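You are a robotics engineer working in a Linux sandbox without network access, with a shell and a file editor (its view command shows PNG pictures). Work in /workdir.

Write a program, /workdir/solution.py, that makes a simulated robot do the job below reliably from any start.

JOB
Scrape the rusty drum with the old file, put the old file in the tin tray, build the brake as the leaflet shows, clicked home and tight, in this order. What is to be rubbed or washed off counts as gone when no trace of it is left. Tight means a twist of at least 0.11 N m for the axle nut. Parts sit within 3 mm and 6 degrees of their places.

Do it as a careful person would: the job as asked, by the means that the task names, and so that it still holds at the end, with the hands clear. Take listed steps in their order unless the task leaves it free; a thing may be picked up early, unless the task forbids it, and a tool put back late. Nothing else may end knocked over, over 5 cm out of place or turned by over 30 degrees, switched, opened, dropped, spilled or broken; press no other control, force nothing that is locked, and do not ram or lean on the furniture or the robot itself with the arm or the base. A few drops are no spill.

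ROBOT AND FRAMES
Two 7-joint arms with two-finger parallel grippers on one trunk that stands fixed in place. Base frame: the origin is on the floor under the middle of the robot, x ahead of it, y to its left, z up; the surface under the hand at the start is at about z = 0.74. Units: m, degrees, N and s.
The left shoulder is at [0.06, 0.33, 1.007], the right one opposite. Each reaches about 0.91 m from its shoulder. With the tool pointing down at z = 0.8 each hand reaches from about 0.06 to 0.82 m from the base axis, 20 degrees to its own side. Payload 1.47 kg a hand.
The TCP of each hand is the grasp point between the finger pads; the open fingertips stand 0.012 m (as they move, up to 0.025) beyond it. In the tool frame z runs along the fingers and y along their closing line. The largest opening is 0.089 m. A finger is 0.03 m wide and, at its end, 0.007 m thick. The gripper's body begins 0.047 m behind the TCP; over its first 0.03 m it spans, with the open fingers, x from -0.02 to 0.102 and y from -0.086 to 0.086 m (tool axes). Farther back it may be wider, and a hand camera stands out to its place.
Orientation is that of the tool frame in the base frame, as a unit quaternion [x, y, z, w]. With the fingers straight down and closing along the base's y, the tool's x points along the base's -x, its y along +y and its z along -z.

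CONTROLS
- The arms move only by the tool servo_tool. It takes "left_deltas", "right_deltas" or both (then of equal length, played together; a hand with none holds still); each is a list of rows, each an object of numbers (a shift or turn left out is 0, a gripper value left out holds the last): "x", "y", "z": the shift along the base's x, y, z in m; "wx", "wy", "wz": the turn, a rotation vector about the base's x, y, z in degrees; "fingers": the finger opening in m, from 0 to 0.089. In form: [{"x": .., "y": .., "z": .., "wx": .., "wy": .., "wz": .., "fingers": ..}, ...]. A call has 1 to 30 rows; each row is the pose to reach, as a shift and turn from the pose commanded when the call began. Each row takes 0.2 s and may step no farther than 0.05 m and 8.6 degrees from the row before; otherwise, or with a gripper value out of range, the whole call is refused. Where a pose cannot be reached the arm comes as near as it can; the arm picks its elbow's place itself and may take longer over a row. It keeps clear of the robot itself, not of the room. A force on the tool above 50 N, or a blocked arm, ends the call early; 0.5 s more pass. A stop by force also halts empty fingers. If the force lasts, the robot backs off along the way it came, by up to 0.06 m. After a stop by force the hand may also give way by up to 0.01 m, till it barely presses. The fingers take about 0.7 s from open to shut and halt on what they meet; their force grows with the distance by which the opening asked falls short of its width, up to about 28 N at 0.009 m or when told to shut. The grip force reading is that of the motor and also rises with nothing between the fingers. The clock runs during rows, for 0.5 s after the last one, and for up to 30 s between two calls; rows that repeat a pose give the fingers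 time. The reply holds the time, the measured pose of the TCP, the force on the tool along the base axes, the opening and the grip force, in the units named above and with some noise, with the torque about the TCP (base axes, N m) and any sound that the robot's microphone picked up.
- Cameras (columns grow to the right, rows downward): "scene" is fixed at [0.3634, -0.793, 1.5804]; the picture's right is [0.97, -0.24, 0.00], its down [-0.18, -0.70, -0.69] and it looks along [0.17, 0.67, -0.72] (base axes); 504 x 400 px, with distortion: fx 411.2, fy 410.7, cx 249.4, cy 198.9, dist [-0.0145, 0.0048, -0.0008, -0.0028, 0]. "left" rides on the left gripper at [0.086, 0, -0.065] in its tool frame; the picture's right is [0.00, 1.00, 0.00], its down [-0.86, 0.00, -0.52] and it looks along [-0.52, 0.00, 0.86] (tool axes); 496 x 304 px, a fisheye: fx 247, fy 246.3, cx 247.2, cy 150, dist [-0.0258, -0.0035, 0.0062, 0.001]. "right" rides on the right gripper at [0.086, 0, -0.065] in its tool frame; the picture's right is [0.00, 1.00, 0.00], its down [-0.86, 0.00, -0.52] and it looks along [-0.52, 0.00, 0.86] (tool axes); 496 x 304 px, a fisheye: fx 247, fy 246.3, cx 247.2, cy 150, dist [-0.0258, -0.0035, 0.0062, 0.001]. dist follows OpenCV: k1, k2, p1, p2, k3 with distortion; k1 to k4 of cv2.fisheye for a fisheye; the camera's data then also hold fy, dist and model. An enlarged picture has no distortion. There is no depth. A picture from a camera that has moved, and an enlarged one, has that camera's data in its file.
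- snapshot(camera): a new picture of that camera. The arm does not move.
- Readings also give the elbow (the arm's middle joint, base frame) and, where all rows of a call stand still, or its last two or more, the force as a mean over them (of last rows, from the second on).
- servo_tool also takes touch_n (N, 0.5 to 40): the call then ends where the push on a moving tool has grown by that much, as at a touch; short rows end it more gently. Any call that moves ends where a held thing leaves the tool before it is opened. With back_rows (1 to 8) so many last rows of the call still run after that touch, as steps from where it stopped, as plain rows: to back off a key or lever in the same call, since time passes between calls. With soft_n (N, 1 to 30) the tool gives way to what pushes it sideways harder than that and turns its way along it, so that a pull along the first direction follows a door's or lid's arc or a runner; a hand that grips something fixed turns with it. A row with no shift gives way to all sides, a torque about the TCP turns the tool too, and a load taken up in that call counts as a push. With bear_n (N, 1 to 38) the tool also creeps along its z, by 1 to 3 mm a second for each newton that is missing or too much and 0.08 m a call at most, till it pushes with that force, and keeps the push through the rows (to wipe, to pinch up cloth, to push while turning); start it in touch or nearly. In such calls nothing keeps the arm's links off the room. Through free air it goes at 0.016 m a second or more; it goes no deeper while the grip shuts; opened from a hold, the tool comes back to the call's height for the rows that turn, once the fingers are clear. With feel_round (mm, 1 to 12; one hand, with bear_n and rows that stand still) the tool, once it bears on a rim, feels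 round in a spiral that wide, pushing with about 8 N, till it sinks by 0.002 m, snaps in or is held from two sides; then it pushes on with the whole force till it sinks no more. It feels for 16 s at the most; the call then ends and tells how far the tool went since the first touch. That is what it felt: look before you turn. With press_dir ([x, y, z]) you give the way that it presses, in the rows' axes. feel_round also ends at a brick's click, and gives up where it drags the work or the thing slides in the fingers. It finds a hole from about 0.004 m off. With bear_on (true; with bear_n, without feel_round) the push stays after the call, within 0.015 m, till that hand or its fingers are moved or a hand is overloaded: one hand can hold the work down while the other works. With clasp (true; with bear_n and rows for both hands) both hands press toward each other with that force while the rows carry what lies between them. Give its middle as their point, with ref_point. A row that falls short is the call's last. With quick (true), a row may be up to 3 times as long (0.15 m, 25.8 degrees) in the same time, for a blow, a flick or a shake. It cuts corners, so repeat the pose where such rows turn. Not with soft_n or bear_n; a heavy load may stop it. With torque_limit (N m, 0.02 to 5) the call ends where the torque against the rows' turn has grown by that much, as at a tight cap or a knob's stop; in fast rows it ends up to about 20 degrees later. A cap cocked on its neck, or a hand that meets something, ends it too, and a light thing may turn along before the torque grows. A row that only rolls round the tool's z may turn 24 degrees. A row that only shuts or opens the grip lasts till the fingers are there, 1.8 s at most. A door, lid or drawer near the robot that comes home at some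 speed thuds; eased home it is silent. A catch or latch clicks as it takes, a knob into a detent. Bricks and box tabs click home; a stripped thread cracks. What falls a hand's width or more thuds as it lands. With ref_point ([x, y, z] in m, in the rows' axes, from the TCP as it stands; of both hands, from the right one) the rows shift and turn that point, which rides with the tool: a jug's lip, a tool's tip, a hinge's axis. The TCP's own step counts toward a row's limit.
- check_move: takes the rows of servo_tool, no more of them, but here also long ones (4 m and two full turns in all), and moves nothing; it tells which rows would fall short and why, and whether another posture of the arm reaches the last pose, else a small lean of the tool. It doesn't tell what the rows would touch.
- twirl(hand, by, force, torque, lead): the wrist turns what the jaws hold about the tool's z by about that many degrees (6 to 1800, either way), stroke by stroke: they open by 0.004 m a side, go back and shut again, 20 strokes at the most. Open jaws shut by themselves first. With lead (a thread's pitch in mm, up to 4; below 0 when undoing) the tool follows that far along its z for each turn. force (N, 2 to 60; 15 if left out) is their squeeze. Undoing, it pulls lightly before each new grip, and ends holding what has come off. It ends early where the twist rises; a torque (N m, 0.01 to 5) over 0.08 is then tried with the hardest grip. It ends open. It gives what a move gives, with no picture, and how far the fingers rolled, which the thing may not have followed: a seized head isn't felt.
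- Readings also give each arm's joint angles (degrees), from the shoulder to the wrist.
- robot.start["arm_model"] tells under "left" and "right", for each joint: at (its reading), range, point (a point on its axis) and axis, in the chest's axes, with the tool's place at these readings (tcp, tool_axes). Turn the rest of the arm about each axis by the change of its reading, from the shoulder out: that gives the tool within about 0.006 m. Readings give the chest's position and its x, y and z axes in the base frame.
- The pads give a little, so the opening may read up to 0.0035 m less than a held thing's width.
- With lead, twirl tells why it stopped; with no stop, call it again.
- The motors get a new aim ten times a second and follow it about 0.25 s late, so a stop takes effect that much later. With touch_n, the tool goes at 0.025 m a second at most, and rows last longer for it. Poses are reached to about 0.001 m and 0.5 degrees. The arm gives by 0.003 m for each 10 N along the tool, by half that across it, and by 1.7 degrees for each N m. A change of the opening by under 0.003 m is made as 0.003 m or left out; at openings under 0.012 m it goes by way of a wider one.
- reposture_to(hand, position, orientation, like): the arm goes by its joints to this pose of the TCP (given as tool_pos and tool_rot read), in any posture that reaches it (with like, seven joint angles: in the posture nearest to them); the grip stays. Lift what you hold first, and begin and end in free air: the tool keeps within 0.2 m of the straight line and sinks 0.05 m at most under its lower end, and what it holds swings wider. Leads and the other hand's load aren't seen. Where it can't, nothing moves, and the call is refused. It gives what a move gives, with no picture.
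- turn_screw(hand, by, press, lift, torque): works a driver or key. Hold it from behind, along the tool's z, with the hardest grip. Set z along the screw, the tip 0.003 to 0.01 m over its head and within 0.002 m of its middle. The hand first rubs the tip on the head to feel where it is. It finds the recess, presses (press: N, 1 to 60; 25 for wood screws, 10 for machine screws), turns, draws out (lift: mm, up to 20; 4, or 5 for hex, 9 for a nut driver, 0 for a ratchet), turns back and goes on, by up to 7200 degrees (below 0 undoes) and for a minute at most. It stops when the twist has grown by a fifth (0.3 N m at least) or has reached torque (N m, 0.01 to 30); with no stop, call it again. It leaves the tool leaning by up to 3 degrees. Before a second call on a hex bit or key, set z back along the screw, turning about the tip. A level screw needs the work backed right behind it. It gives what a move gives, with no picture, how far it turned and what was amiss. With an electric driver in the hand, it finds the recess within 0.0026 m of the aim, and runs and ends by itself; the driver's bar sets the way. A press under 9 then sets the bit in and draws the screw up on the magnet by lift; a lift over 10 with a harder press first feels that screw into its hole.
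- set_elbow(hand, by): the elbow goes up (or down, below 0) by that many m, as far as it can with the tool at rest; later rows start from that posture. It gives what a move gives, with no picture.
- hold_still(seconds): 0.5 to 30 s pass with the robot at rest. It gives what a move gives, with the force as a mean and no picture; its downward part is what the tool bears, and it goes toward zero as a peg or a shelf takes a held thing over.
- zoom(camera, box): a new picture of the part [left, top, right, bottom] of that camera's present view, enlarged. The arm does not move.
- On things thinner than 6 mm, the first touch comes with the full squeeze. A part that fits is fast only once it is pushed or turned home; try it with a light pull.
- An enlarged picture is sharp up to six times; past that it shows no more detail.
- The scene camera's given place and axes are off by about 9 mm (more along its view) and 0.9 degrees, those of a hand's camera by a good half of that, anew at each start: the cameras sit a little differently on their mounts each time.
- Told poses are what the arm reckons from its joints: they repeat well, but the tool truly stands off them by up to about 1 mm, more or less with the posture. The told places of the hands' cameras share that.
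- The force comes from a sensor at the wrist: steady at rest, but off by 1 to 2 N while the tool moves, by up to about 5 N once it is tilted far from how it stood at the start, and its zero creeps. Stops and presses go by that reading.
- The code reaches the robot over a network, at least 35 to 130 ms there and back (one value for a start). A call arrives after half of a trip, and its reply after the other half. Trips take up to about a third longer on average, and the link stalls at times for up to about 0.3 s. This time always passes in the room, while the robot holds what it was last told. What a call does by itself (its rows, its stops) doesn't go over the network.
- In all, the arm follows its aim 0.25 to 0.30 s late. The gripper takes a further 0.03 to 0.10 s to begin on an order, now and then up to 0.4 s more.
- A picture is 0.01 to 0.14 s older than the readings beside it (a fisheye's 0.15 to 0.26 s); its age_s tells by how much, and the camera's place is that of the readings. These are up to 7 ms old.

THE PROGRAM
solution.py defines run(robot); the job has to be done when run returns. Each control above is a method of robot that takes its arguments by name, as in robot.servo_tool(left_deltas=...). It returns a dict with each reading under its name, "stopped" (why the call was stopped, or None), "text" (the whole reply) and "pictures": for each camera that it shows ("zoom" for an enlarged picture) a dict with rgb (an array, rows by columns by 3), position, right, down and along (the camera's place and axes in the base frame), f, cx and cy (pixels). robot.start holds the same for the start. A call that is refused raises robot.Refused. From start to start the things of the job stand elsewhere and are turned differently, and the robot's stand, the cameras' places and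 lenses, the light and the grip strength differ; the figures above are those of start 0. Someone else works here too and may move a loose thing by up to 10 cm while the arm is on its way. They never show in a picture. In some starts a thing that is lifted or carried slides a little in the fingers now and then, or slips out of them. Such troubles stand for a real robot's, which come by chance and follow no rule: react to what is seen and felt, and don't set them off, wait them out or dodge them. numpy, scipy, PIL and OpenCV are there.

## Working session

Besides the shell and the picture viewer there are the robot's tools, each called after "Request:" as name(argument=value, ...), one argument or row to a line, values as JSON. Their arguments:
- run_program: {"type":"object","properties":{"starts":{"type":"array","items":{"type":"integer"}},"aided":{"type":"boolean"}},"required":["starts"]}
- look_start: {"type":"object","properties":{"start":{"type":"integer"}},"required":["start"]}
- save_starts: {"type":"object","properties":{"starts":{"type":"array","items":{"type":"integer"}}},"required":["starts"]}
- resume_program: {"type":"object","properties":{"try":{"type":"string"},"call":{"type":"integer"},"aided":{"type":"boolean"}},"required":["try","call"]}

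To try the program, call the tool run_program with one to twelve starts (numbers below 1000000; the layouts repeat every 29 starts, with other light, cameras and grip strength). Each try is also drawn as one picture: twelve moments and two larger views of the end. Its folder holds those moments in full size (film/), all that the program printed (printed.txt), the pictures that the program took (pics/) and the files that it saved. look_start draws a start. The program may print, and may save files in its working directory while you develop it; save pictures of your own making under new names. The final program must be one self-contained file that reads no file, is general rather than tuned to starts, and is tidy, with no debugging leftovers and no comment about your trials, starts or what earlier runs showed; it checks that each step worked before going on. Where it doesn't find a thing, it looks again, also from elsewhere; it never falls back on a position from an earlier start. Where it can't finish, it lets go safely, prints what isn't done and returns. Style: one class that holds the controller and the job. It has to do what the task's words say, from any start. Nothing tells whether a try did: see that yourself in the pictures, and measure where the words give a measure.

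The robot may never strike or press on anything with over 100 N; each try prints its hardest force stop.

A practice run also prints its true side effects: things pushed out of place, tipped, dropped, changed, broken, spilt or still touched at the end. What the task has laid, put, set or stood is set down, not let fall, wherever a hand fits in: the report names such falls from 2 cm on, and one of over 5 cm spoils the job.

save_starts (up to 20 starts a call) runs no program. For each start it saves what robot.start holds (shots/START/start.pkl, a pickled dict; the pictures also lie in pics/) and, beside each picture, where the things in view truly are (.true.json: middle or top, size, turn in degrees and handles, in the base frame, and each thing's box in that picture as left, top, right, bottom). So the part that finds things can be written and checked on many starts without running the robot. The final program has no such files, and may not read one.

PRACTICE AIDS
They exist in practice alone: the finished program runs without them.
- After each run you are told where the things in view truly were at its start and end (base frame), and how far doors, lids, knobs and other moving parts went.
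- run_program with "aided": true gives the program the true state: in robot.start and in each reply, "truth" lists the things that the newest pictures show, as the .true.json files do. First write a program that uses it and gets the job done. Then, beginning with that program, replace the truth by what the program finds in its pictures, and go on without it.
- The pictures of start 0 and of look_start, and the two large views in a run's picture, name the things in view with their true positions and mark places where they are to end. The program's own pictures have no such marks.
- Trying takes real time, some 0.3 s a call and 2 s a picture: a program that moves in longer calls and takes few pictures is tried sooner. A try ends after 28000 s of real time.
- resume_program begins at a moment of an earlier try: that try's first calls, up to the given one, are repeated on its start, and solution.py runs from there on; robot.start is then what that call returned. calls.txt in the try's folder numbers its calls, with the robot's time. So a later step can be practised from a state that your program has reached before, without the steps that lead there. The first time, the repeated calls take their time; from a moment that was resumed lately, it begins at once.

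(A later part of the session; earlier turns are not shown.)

```bash
cd /workdir && ls && ls src tools runs && wc -l src/* && cat src/00_head.py src/10_geom.py src/20_shapes.py
```

```text
__pycache__
c1.py
c2.py
cal0.pkl
e1.py
e10.py
e2.py
e3.py
e4.py
e5.py
e6.py
e7.py
e8.py
e9.py
m1.py
m10.py
m11.py
m12.py
m13.py
m14.py
m2.py
m3.py
m4.py
m5.py
m6.py
m7.py
m8.py
m9.py
pics
poses0.pkl
runs
shots
solution.py
src
start0
tools
view
w0.py
runs:
002_start0
003_start0
004_start0
005_start0
006_start0
007_start0
008_start0
009_start0
010_start0
011_start0
012_start0
013_start0
014_start0
015_start0
016_start0
017_start0
018_start0
019_start0
020_start0

src:
00_head.py
10_geom.py
20_shapes.py
30_vision.py
40_hand.py
50_robot.py
60_handling.py

tools:
build.sh
dev.py
explib.py
geo.py
harness.py
mk.sh
mont.py
showlog.py
sim.py
truth.py
   10 src/00_head.py
   96 src/10_geom.py
  167 src/20_shapes.py
   99 src/30_vision.py
  192 src/40_hand.py
  260 src/50_robot.py
   91 src/60_handling.py
  915 total
"""Scrape the rusty drum, put the file in the tin tray and build the drum brake.

Lengths are in mm and angles in degrees; a pose is a 4 x 4 matrix.
"""

from functools import cache

import cv2
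import numpy as np
from scipy.spatial.transform import Rotation


# ---------------------------------------------------------------- geometry

X, Y, Z = np.eye(3)


def unit(v):
    v = np.asarray(v, float)
    return v / np.maximum(np.linalg.norm(v, axis=-1, keepdims=True), 1e-12)


def norm(v):
    return np.linalg.norm(v, axis=-1)


def compass(degrees):
    """Level unit vectors with these headings."""
    a = np.radians(degrees)
    return np.stack([np.cos(a), np.sin(a), 0 * a], -1)


def heading(v):
    return np.degrees(np.arctan2(v[..., 1], v[..., 0]))


def angle(a, b):
    return np.degrees(np.arccos(np.clip((unit(a) * unit(b)).sum(-1), -1, 1)))


def wrap(degrees, period=360):
    return (degrees + period / 2) % period - period / 2


def shift(*xyz):
    """Pose (4 x 4, mm) that only shifts."""
    pose = np.eye(4)
    pose[:3, 3] = np.hstack(xyz)
    return pose


def turn(rotvec, about=(0, 0, 0)):
    """Pose that turns by a rotation vector (degrees) about a point."""
    pose = np.eye(4)
    pose[:3, :3] = cv2.Rodrigues(np.radians(np.asarray(rotvec, float)))[0]
    pose[:3, 3] = about - pose[:3, :3] @ about
    return pose


def frame(z, x=X, origin=(0, 0, 0)):
    """Pose with this z axis and its x axis as near to x as it can be."""
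    z = unit(z)
    y = np.cross(z, x)
    y = unit(y if norm(y) > 1e-6 else np.cross(z, np.roll(x, 1)))
    pose = shift(origin)
    pose[:3, :3] = np.stack([np.cross(y, z), y, z], 1)
    return pose


def placed(pose, origin):
    """The same orientation at another place."""
    return shift(origin - pose[:3, 3]) @ pose


def inv(pose):
    back = np.eye(4)
    back[:3, :3] = pose[:3, :3].T
    back[:3, 3] = -pose[:3, 3] @ pose[:3, :3]
    return back


def apply(pose, points):
    return np.asarray(points, float) @ pose[:3, :3].T + pose[:3, 3]


def twist(a, b):
    """Rotation vector (degrees, base axes) that takes pose a to pose b."""
    return Rotation.from_matrix(b[:3, :3] @ a[:3, :3].T).as_rotvec(degrees=True)


def nudged(pose, step):
    """Pose shifted by step[:3] and turned by step[3:], both in its own axes."""
    return pose @ shift(step[:3]) @ turn(step[3:6])


def grid(*axes):
    return np.stack(np.meshgrid(*axes, indexing="ij"), -1).reshape(-1, len(axes)).astype(float)


def spaced(low, high, step):
    return np.linspace(low, high, max(2, int(np.ceil((high - low) / step)) + 1))


def downward(yaw, pitch=0, roll=0):
    """Fingers down, camera toward yaw; pitch tips the fingers toward the camera's side."""
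    return turn(yaw * Z) @ turn(-pitch * Y) @ turn((180 + roll) * X)


# ---------------------------------------------------------------- shapes
# A shape is a dict of lists: "solids" (inside tests), "edges" (point, tangent),
# "walls" (round faces, whose outline depends on the eye) and "skin" (surface points).


def ring(centre, radius, step, span=180):
    count = max(10, int(np.radians(2 * span) * radius / step))
    out = compass((np.arange(count) + 0.5) * 2 * span / count - span)
    return dict(edges=[np.hstack([centre + radius * out, np.cross(Z, out)])])


def line(a, b, step):
    a, b = np.array(a, float), np.array(b, float)
    count = max(1, round(norm(b - a) / step))
    along = (np.arange(count)[:, None] + 0.5) / count
    return dict(edges=[np.hstack([a + (b - a) * along, np.tile(unit(b - a), (count, 1))])])


def join(*shapes):
    return {key: sum((s.get(key, []) for s in shapes), []) for key in ("solids", "edges", "walls", "skin")}


def moved(pose, shape):
    shape, back = join(shape), inv(pose)
    return dict(
        solids=[lambda p, inside=inside: inside(apply(back, p)) for inside in shape["solids"]],
        edges=[np.hstack([apply(pose, e[:, :3]), e[:, 3:] @ pose[:3, :3].T]) for e in shape["edges"]],
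        walls=[(pose @ own, *rest) for own, *rest in shape["walls"]],
        skin=[apply(pose, s) for s in shape["skin"]])


def lathe(profile, step, span=180, creases=None):
    """Solid made by turning a closed (radius, height) profile about z, by span to either side."""
    corners = np.array(profile, float)
    low, cell = corners.min(0) - 0.3, 0.1
    section = np.zeros(((corners.max(0) + 0.4 - low) / cell).astype(int)[::-1], np.uint8)
    cv2.fillPoly(section, [np.round((corners - low) / cell).astype(np.int32)], 1)

    def inside(p):
        col = np.clip((np.hypot(p[..., 0], p[..., 1]) - low[0]) / cell + 0.5, 0, section.shape[1] - 1)
        row = np.clip((p[..., 2] - low[1]) / cell + 0.5, 0, section.shape[0] - 1)
        hit = section[row.astype(int), col.astype(int)] > 0
        return hit if span == 180 else hit & (np.abs(heading(p)) < span)

    pieces = [dict(solids=[inside])]
    for i, (a, b) in enumerate(zip(corners, np.roll(corners, -1, 0))):
        if a[0] > 0 and (creases is None or i in creases):
            pieces.append(ring(a[1] * Z, a[0], step, span))
        if b[1] - a[1] > step / 2 and a[0] > 0:
            pieces.append(dict(walls=[(np.eye(4), a, b, span, round((b[1] - a[1]) / step + 0.01))]))
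        if span < 180:
            pieces += [line(a[0] * out + a[1] * Z, b[0] * out + b[1] * Z, step)
                       for out in compass(np.array([-span, span]))]
        for along in spaced(0, norm(b - a), 3)[:-1]:
            radius, height = a + unit(b - a) * along
            pieces.append(dict(skin=[ring(height * Z, radius, 3, span)["edges"][0][:, :3]]))
    return join(*pieces)


def tube(inner, outer, bottom, top, step, **more):
    return lathe([(inner, bottom), (outer, bottom), (outer, top), (inner, top)], step, **more)


def rod(a, b, radius, step, **more):
    a, b = np.array(a, float), np.array(b, float)
    return moved(frame(b - a, origin=a), tube(0, radius, 0, norm(b - a), step, **more))


def block(low, high, step):
    low, high = np.array(low, float), np.array(high, float)
    corners = grid(*zip(low, high))
    points = grid(*(spaced(a, b, 3) for a, b in zip(low, high)))
    return join(dict(solids=[lambda p: ((p > low) & (p < high)).all(-1)],
                     skin=[points[((points == low) | (points == high)).any(1)]]),
                *(line(a, b, step) for a in corners for b in corners
                  if (a != b).sum() == 1 and (b >= a).all()))


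def blind(shape):
    """The shape as an obstacle only."""
    return dict(solids=shape["solids"], skin=shape["skin"])


def finished(*pieces):
    shape = join(*pieces)
    shape.update(edges=np.vstack([np.zeros((0, 6))] + shape["edges"]), skin=np.vstack(shape["skin"]))
    shape["radius"] = norm(shape["skin"]).max()
    return shape


def hidden(shape, points, eye):
    """Which points the shape hides from the eye (all in the shape's axes)."""
    far = shape["radius"] + min(norm(points).max(), 2 * shape["radius"])
    reach = np.geomspace(2.5, far + 2, int(24 + far / 5)) - 2
    ray = points[:, None] + unit(eye - points)[:, None] * reach[:, None]
    return np.any([inside(ray).any(1) for inside in shape["solids"]], 0)


def outline(shape, eye):
    """The edge samples (point, tangent) of a shape that show from the eye."""
    edges, lifts = [shape["edges"]], [0 * shape["edges"][:, :3]]
    for pose, a, b, span, count in shape["walls"]:
        own = apply(inv(pose), eye)
        slope = (b[0] - a[0]) / (b[1] - a[1])
        cosine = (a[0] + slope * (own[2] - a[1])) / max(np.hypot(*own[:2]), 1e-6)
        if abs(cosine) > 0.9:
            continue
        for side in wrap(heading(own) + np.degrees(np.arccos(cosine)) * np.array([-1, 1])):
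            if abs(side) <= span:
                out = compass(side)
                ends = apply(pose, [a[0] * out + a[1] * Z, b[0] * out + b[1] * Z])
                edges += line(*ends, norm(ends[1] - ends[0]) / count)["edges"]
                lifts.append(np.tile(0.3 * pose[:3, :3] @ out, (count, 1)))
    edges = np.vstack(edges)
    return edges[~hidden(shape, edges[:, :3] + np.vstack(lifts), eye)]


STUD = 54.5
BOARD = np.array([340.0, 210.0, 12.0])


def make_shapes():
    """The things of the job, in mm, each with z up as it sits in the finished brake."""
    both = (-1, 1)
    hexagon = 10.97 * compass(np.arange(7) * 60.0)
    boot = [(0, 18), (11, 18), (11, 20), (10.3, 22), (7.5, 22.5), (7, 25), (4, 25), (4, 27), (0, 27)]
    return dict(
        bearing=finished(tube(8.6, 20, -6, 6, 2.5),
                         *(ring(6 * s * Z, r, 2.5) for s in both for r in (12, 17))),
        spacer=finished(tube(8.8, 12, -20, 20, 2)),
        coil=finished(tube(4.5, 6.75, -7, 7, 1.2)),
        retainer=finished(lathe([(2.5, -4), (8, -4), (8, 4), (3.5, 4), (2.5, 3)], 1.2)),
        nut=finished(tube(6.2, 13, -6, -3.4, 1.8), tube(6.2, 9.8, -3.4, 6, 1.8, creases=[3]),
                     *(line(a + z * Z, b + z * Z, 1.8) for a, b in zip(hexagon, hexagon[1:]) for z in (-3.4, 6)),
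                     *(line(a - 3.4 * Z, a + 6 * Z, 1.8) for a in hexagon[1:])),
        cap=finished(lathe([(24, -18), (26, -18), (26, 14), (22, 18), (0, 18), (0, 15), (24, 13)], 3,
                           creases=[0, 1, 2, 3])),
        cylinder=finished(rod(-18 * Y, 18 * Y, 11, 2), block((-10, -13, -16), (10, 13, -8.5), 2),
                          *(moved(frame(s * Y), lathe(boot, 2, creases=[7])) for s in both)),
        spring=finished(rod(-35 * Y, 35 * Y, 4.6, 3, creases=[]),
                        *(rod((0, 38 * s, -4), (0, 55.9 * s, -4), 0.9, 1.5, creases=[]) for s in both),
                        *(rod((0, 55 * s, -4), (0, 55 * s, -13.7), 0.9, 1, creases=[]) for s in both)),
        shoe=finished(tube(83, 85, 0, 30, 5, span=61), tube(85, 89, 0, 30, 5, span=52, creases=[1, 2]),
                      tube(57, 83, 13, 16, 5, span=61, creases=[0, 3]),
                      *(ring((x, y * s, 16), r, 1.5) for s in both for x, y, r in ((55, 40, 2.6), (40, 55, 3.5))),
                      ring((69, 0, 16), 2.6, 1.5)),
        plate=finished(lathe([(0, -4), (102, -4), (102, 8), (99, 8), (99, 0), (0, 0)], 8, creases=[2, 3]),
                       lathe([(0, 0), (16, 0), (16, 13), (8.45, 13), (8.45, 75), (6, 77), (6, 93), (5, 95), (0, 95)],
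                             2.5, creases=[2, 4, 7]),
                       *(rod((0, 69 * s, 0), (0, 69 * s, 38), 2, 2.5, creases=[]) for s in both),
                       *(rod((-55, 40 * s, 0), (-55, 40 * s, 27), 3, 2.5, creases=[]) for s in both),
                       blind(block((54, -16, 0), (78, 16, 4), 3)), blind(block((-77, -77, -59), (77, 77, -40), 9))),
        board=finished(dict(block(BOARD * [-0.5, -0.5, 0], BOARD * [0.5, 0.5, 1], 8), skin=[]),
                       dict(skin=[block(BOARD * [-0.5, -0.5, 0.999], BOARD * [0.5, 0.5, 1], 3)["edges"][i][:, :3]
                                  for i in range(12)]),
                       *(blind(block((x - 4, y - 10, 12), (x + 4, y + 10, 22), 3))
                         for x, y in grid((-135, -85), (-5, 45)))),
        drum=finished(lathe([(91.5, 0), (95, 0), (97.5, 5), (97.5, 10), (95, 10.5), (95, 42.5), (92, 45.5),
                             (26, 45.5), (26, 41.5), (89.5, 41.5), (89.5, 3)], 6, creases=[0, 1, 5, 6]),
                      lathe([(26, 11), (26, 61), (23.5, 61.5), (23.5, 66.2), (22.8, 67), (21.4, 67), (20.2, 66),
                             (20.2, 61), (13.4, 61), (13.4, 21), (20.2, 21), (20.2, 12.5), (22, 11)], 3,
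                            creases=[0, 3, 5, 8, 9, 12]),
                      *(moved(shift(STUD * out), lathe([(0, 45.5), (4.8, 45.5), (4.8, 72), (4.1, 73), (0, 73)], 2,
                                                       creases=[3])) for out in compass(np.arange(4) * 90.0))),
    )
```

```bash
cd /workdir && cat src/30_vision.py src/40_hand.py
```

```text
# ---------------------------------------------------------------- pictures
# A view is a dict: "rgb", "pose" (of the camera: x right, y down, z along), "f" and "c" (pixels).


def project(view, points):
    q = (points - view["pose"][:3, 3]) @ view["pose"][:3, :3]
    return q[..., :2] / np.maximum(q[..., 2:], 1) * view["f"] + view["c"]


def sample(image, pixels):
    """Bilinear look-up at any array of pixel places; zero outside the image."""
    flat = np.asarray(pixels, np.float32).reshape(-1, 2)
    padded = np.zeros((-(-len(flat) // 2048) * 2048, 2), np.float32)
    padded[:len(flat)] = flat
    values = cv2.remap(image, padded.reshape(-1, 2048, 2), None, cv2.INTER_LINEAR)
    return values.reshape(len(padded), -1)[:len(flat)].reshape(*np.shape(pixels)[:-1], -1)


def traced(view, edges):
    """Pixel places and pixel normals of edge samples."""
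    pixels = project(view, edges[..., :3])
    tangent = unit(project(view, edges[..., :3] + 0.1 * edges[..., 3:]) - pixels)
    return pixels, tangent[..., ::-1] * [1, -1]


def carried(pose, edges):
    return np.hstack([apply(pose, edges[:, :3]), edges[:, 3:] @ pose[:3, :3].T])


def nearest_edges(view, edges, reach):
    """For each edge sample the best picture edge within reach pixels: place, normal, weight."""
    if "root" not in view:
        view["root"] = np.sqrt(view["rgb"].astype(np.float32) + 4)
    pixels, normal = traced(view, edges)
    across = np.arange(-np.ceil(reach) - 1.5, np.ceil(reach) + 1.6, 0.5)
    spots = pixels[:, None] + normal[:, None] * across[:, None]
    aside = normal[:, None, ::-1] * [1.5, -1.5]
    profile = sum(sample(view["root"], spots + k * aside) for k in (-1, 0, 1)) / 3
    slope, across = norm(profile[:, 4:] - profile[:, :-4]), across[3:-3]
    before, here, after = slope[:, :-2], slope[:, 1:-1], slope[:, 2:]
    peaks = (here >= before) * (here >= after) * here
    best = np.arange(len(edges)), np.argmax(np.sqrt(peaks) * np.exp(-0.6 * (across / reach) ** 2), 1)
    bend = np.minimum(before[best] - 2 * here[best] + after[best], -1e-6)
    offset = across[best[1]] + 0.25 * np.clip((before[best] - after[best]) / bend, -1, 1)
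    within = ((pixels > reach + 4) & (pixels < np.array(view["rgb"].shape[1::-1]) - reach - 4)).all(1)
    return pixels + normal * offset[:, None], normal, within * np.clip(peaks[best] / 0.8, 0, 1)


def settle(model, guess, spread, reaches):
    """Least-squares fit of numbers to picture edges.

    model(numbers) gives (view, edges) pairs; spread tells how far each number may be off.
    """
    numbers, spread = np.array(guess, float), np.array(spread, float)
    for reach in reaches:
        pairs = model(numbers)
        scale = [view["f"] / norm(edges[:, :3].mean(0) - view["pose"][:3, 3]) for view, edges in pairs]
        spans = [max(1.5, reach * s) for s in scale]
        found = [nearest_edges(view, edges, span) for (view, edges), span in zip(pairs, spans)]

        def misses(pairs):
            return np.concatenate([((project(view, edges[:, :3]) - pixels) * normal).sum(1)
                                   for (view, edges), (pixels, normal, _) in zip(pairs, found)])

        miss = misses(pairs)
        slopes = np.stack([(misses(model(numbers + 1e-3 * e)) - miss) / 1e-3 for e in np.eye(len(numbers))], 1)
        trust = np.concatenate([weight for _, _, weight in found])
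        width = 0.35 * np.repeat(spans, [len(edges) for _, edges in pairs])
        step = np.zeros(len(numbers))
        for _ in range(5):
            weighted = slopes.T * (trust / (1 + ((miss + slopes @ step) / width) ** 2) ** 2 / width ** 2 / 8)
            step = -np.linalg.solve(weighted @ slopes + np.diag(spread ** -2),
                                    weighted @ miss + (numbers - guess) / spread ** 2)
        numbers += step
    return numbers


def showing(shape, pose, view):
    """The shape's edge samples (in its own axes) that the view can show."""
    eye = view["pose"][:3, 3]
    edges = outline(shape, apply(inv(pose), eye))
    for other, where in view.get("screens", []):
        if len(edges):
            edges = edges[~hidden(other, apply(inv(where) @ pose, edges[:, :3]), apply(inv(where), eye))]
    pixels = project(view, apply(pose, edges[:, :3]))
    return edges[((pixels > 3) & (pixels < np.array(view["rgb"].shape[1::-1]) - 4)).all(1)]


def fit(shape, pose, views, spread=(3, 3, 3, 10, 10, 10), reaches=((1.6, 1.0), (0.6, 0.35, 0.2))):
    """The pose near the given one at which the shape's edges lie on those of the views."""
    for group in reaches:
        shown = [(view, edges) for view in views if len(edges := showing(shape, pose, view)) > 5]
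        if shown:
            step = settle(lambda s: [(view, carried(nudged(pose, s), edges)) for view, edges in shown],
                          np.zeros(6), spread, group)
            pose = nudged(pose, step)
    return pose


# ---------------------------------------------------------------- hand and arm

MOUNT = frame((-0.5171, 0, 0.856), Y, (86.2, 0, -65.1))
WIDE = 89


def fingertip(opening):
    """How far the fingertips stand beyond the TCP."""
    return np.sqrt(55 ** 2 - (opening / 2 - 9) ** 2) - 30


@cache
def hand_boxes(opening):
    """The hand as boxes (low and high corner, tool axes); all but the fingers have a margin."""
    half, tip = opening / 2, fingertip(opening)
    side = [(-15, half, tip - 12, 15, half + 7, tip),
            (-15, half, tip - 44, 15, half + 12.5, tip - 12),
            (-16, half, tip - 56, 16, half + 25, tip - 37),
            (-17, half, -95, 17, 52 + 0.8 * half, tip - 52)]
    middle = [(-22, -52, -80, 22, 52, -46.5), (-39, -54, -170, 39, 54, -68), (-62, -35, -150, 0, 35, -78),
              (68, -24, -102, 114, 24, -58), (0, -18, -150, 114, 18, -85), (-55, -55, -300, 55, 55, -150)]
    mirrored = [(x0, -y1, z0, x1, -y0, z1) for x0, y0, z0, x1, y1, z1 in side]
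    return np.array(side + mirrored + middle, float).reshape(-1, 2, 3)


def corners_of(boxes):
    return boxes[:, grid((0, 1), (0, 1), (0, 1)).astype(int), np.arange(3)].reshape(-1, 3)


def box_distance(boxes, points, limit=30):
    """Least distance from points to boxes, along a box axis (below 0 inside), at most limit."""
    points = np.ascontiguousarray(points.T, np.float32)
    near = (points > boxes[:, 0].min(0)[:, None] - limit) & (points < boxes[:, 1].max(0)[:, None] + limit)
    points = points[:, near[0] & near[1] & near[2]]
    middle, half = boxes.mean(1).T.astype(np.float32), (boxes[:, 1] - boxes[:, 0]).T.astype(np.float32) / 2
    out = np.abs(points[:, None] - middle[..., None]) - half[..., None]
    return float(out.max(0).min(initial=limit))


@cache
def hand_frame(opening):
    """Points on the edges of the hand's boxes."""
    return np.vstack([line(a, b, 3 + abs(a[2]) / 20)["edges"][0][:, :3] for box in hand_boxes(opening)
                      for a in corners_of(box[None]) for b in corners_of(box[None])
                      if (a != b).sum() == 1 and (b >= a).all()])


def hands_apart(one, one_opening, other, other_opening):
    """Free distance between two hands."""
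    return min(box_distance(hand_boxes(one_opening), apply(inv(one) @ other, hand_frame(other_opening)), 12),
               box_distance(hand_boxes(other_opening), apply(inv(other) @ one, hand_frame(one_opening)), 12))


def drawn_back(tool, distance):
    return tool @ shift(-distance * Z)


def make_arm(model, chest):
    axes, points = unit(model["axis"]) @ chest[:3, :3].T, apply(chest, 1000 * np.array(model["point"]))
    twists = np.zeros((7, 4, 4))
    twists[:, :3, :3] = np.cross(axes[:, None], -np.eye(3))
    twists[:, :3, 3] = np.cross(points, axes)
    tool = chest @ frame(model["tool_axes"][2], model["tool_axes"][0], 1000 * np.array(model["tcp"]))
    return dict(at=np.array(model["at"]), range=np.array(model["range"]), axes=axes, points=points,
                twists=twists, squares=twists @ twists, tool=tool, shoulder=points[1])


def forward(arm, joints):
    """The tool's pose and each joint's axis and place at these joint angles."""
    t = np.radians(joints - arm["at"])[:, None, None]
    links = np.eye(4) + np.sin(t) * arm["twists"] + (1 - np.cos(t)) * arm["squares"]
    for i in range(1, 7):
        links[i] = links[i - 1] @ links[i]
    axes = np.einsum("ijk,ik->ij", links[:, :3, :3], arm["axes"])
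    points = np.einsum("ijk,ik->ij", links[:, :3, :3], arm["points"]) + links[:, :3, 3]
    return links[6] @ arm["tool"], axes, points


def wrist_turn(arm, tools):
    """How far the camera's side is turned from pointing away from the shoulder."""
    x, z = tools[..., :3, 0], tools[..., :3, 2]
    level = x + x[..., 2:] / np.maximum(1 - z[..., 2:], 1e-6) * (z - Z)
    return wrap(heading(level) - heading(tools[..., :3, 3] - 247 * z - arm["shoulder"]))


def strain(arm, tools):
    """A quick measure of how awkward poses are for the arm; infinite out of its reach."""
    z = tools[..., :3, 2]
    wrist = tools[..., :3, 3] - 247 * z - arm["shoulder"]
    stretch = norm(wrist - 76 * unit(wrist - z * (wrist * z).sum(-1, keepdims=True)))
    lean = angle(z, -Z)
    cost = (lean / 40) ** 2 + (np.maximum(stretch - 605, 0) / 30) ** 2 + (np.maximum(280 - stretch, 0) / 60) ** 2
    cost += (wrist_turn(arm, tools) / 170) ** 4
    return np.where((stretch < 644) & (stretch > 170) & (lean < 100), cost, np.inf)


def posture(arm, tool, margin=10):
    """Joint angles with the elbow up that reach the pose, well within their ranges, or None."""
    if not np.isfinite(strain(arm, tool)):
        return None
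    facing = heading(tool[:3, 3] - 247 * tool[:3, 2] - arm["shoulder"])
    joints = np.array([np.sign(arm["axes"][0, 2]) * facing, 15, 0, 85, 0, 70,
                       np.sign(arm["axes"][6, 2]) * wrist_turn(arm, tool)])
    for i in range(28):
        now, axes, points = forward(arm, joints)
        miss = np.r_[(tool[:3, 3] - now[:3, 3]) / 300, cv2.Rodrigues(tool[:3, :3] @ now[:3, :3].T)[0][:, 0]]
        if i > 12 and norm(miss) < 1e-3:
            joints[6] = wrap(joints[6])
            inside = (joints > arm["range"][:, 0] + margin) & (joints < arm["range"][:, 1] - margin)
            return joints if inside.all() else None
        slopes = np.vstack([np.cross(axes, now[:3, 3] - points).T / 300, axes.T])
        back = slopes.T @ np.linalg.inv(slopes @ slopes.T + 5e-4 * np.eye(6))
        relax = -0.5 * np.radians(joints) * [0, 0, 1, 0, 1, 0, 0] * (i < 10)
        step = np.degrees(back @ (miss - slopes @ relax) + relax)
        joints = joints + step * min(1, 25 / (np.abs(step).max() + 1e-9))
    return None


def between(a, b, step=45, swing=8):
    """Poses on the straight way from a to b, the last being b."""
    way, spin = b[:3, 3] - a[:3, 3], twist(a, b)
    count = max(1, int(np.ceil(max(norm(way) / step, norm(spin) / swing))))
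    return [placed(turn(spin * k) @ a, a[:3, 3] + way * k) for k in np.arange(1, count + 1) / count]


def lifted(pose, height):
    return shift(height * Z) @ pose


# ---------------------------------------------------------------- grasps

SPINS = {kind: np.array([turn(a * Z) for a in np.arange(0, 360, step)]) for kind, step in dict(
    bearing=15, spacer=15, coil=15, retainer=15, cap=15, nut=60, cylinder=180, spring=180, shoe=360).items()}


def pinches(kind):
    """Where a part can be pinched: frame (y along the closing line), width, pad contact (x, z) and its worth."""
    down = downward(0)

    def upright(low, high):
        return grid([0], spaced(low, high, 0.7))

    if kind == "shoe":
        return [(turn(a * Z) @ shift(85.4, 0, 23.5) @ downward(side), 7.3, grid(spaced(-13, 13, 2), spaced(-6, 6, 1)))
                for a in (0, -15, 15, -30, 30) for side in (90, -90)]
    if kind == "spring":
        return [(turn(a * Y) @ shift(0, y, 0) @ downward(90), 9.6, grid(spaced(-35, 35, 2) - y, (-1, 0, 1)))
                for a in (0, 90, 180, 270) for y in (0, -10, 10, -20, 20, -30, 30)]
    if kind == "cylinder":
        return [(down, 54, grid(spaced(-2.5, 2.5, 1), spaced(-2.5, 2.5, 1)))]
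    width, contact = dict(bearing=(40, upright(-5, 5)), spacer=(24, upright(-20, 20)), coil=(13.3, upright(-7, 7)),
                          retainer=(16, upright(-4, 4)), cap=(52, upright(-14, 18)),
                          nut=(19, grid(spaced(-5, 5, 1), spaced(-6, 3.4, 0.7))))[kind]
    return [(down, width, contact)]


def make_grasps(kind, shape):
    """Tool poses in the part's axes that hold it well, with their widths and costs."""
    tools, widths, costs = [], [], []
    reach = max(6, dict(spacer=20, cap=18).get(kind, 0))
    for base, width, contact in pinches(kind):
        tip = fingertip(width)
        contact = np.c_[contact[:, 0], 0 * contact[:, 0], contact[:, 1]]
        pitches = np.arange(-180, 180, 10) if kind not in ("shoe", "spring") else np.arange(-50, 51, 10)
        offsets = (0, -5, 5, -10, 10) if kind not in ("shoe", "spring") else (0,)
        for pitch, aside, depth in grid(pitches, offsets, spaced(-reach / 2, reach + 4, reach / 4)):
            tool = turn(pitch * Y) @ shift(aside, 0, depth - tip)
            x, _, z = apply(inv(tool), contact).T
            under = (np.abs(x) < 14.3) & (z < tip - 0.7) & (z > tip - 40)
            share = under.mean() * max(1, np.ptp(contact[:, 0]) / 30)
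            if share < 0.38:
                continue
            part = apply(inv(base @ tool), shape["skin"])
            if box_distance(hand_boxes(width + 1.6), part, 1) < 0 or \
                    box_distance(hand_boxes(opened(width)), part, 1) < 0.7:
                continue
            tools.append(base @ tool)
            widths.append(width)
            off_centre = norm(base[:2, 3] - shape["skin"][:, :2].mean(0))
            costs.append(-np.log(min(share, 1)) + (aside / 14) ** 2 + 1 / (2 + tip - z[under].mean())
                         + (off_centre / 45) ** 2)
    return dict(tool=np.array(tools), width=np.array(widths), cost=np.array(costs))


def opened(width, spare=9):
    """An opening that leaves a part of this width free."""
    return min(max(width + spare, 13), WIDE)


OTHER = dict(left="right", right="left")
```

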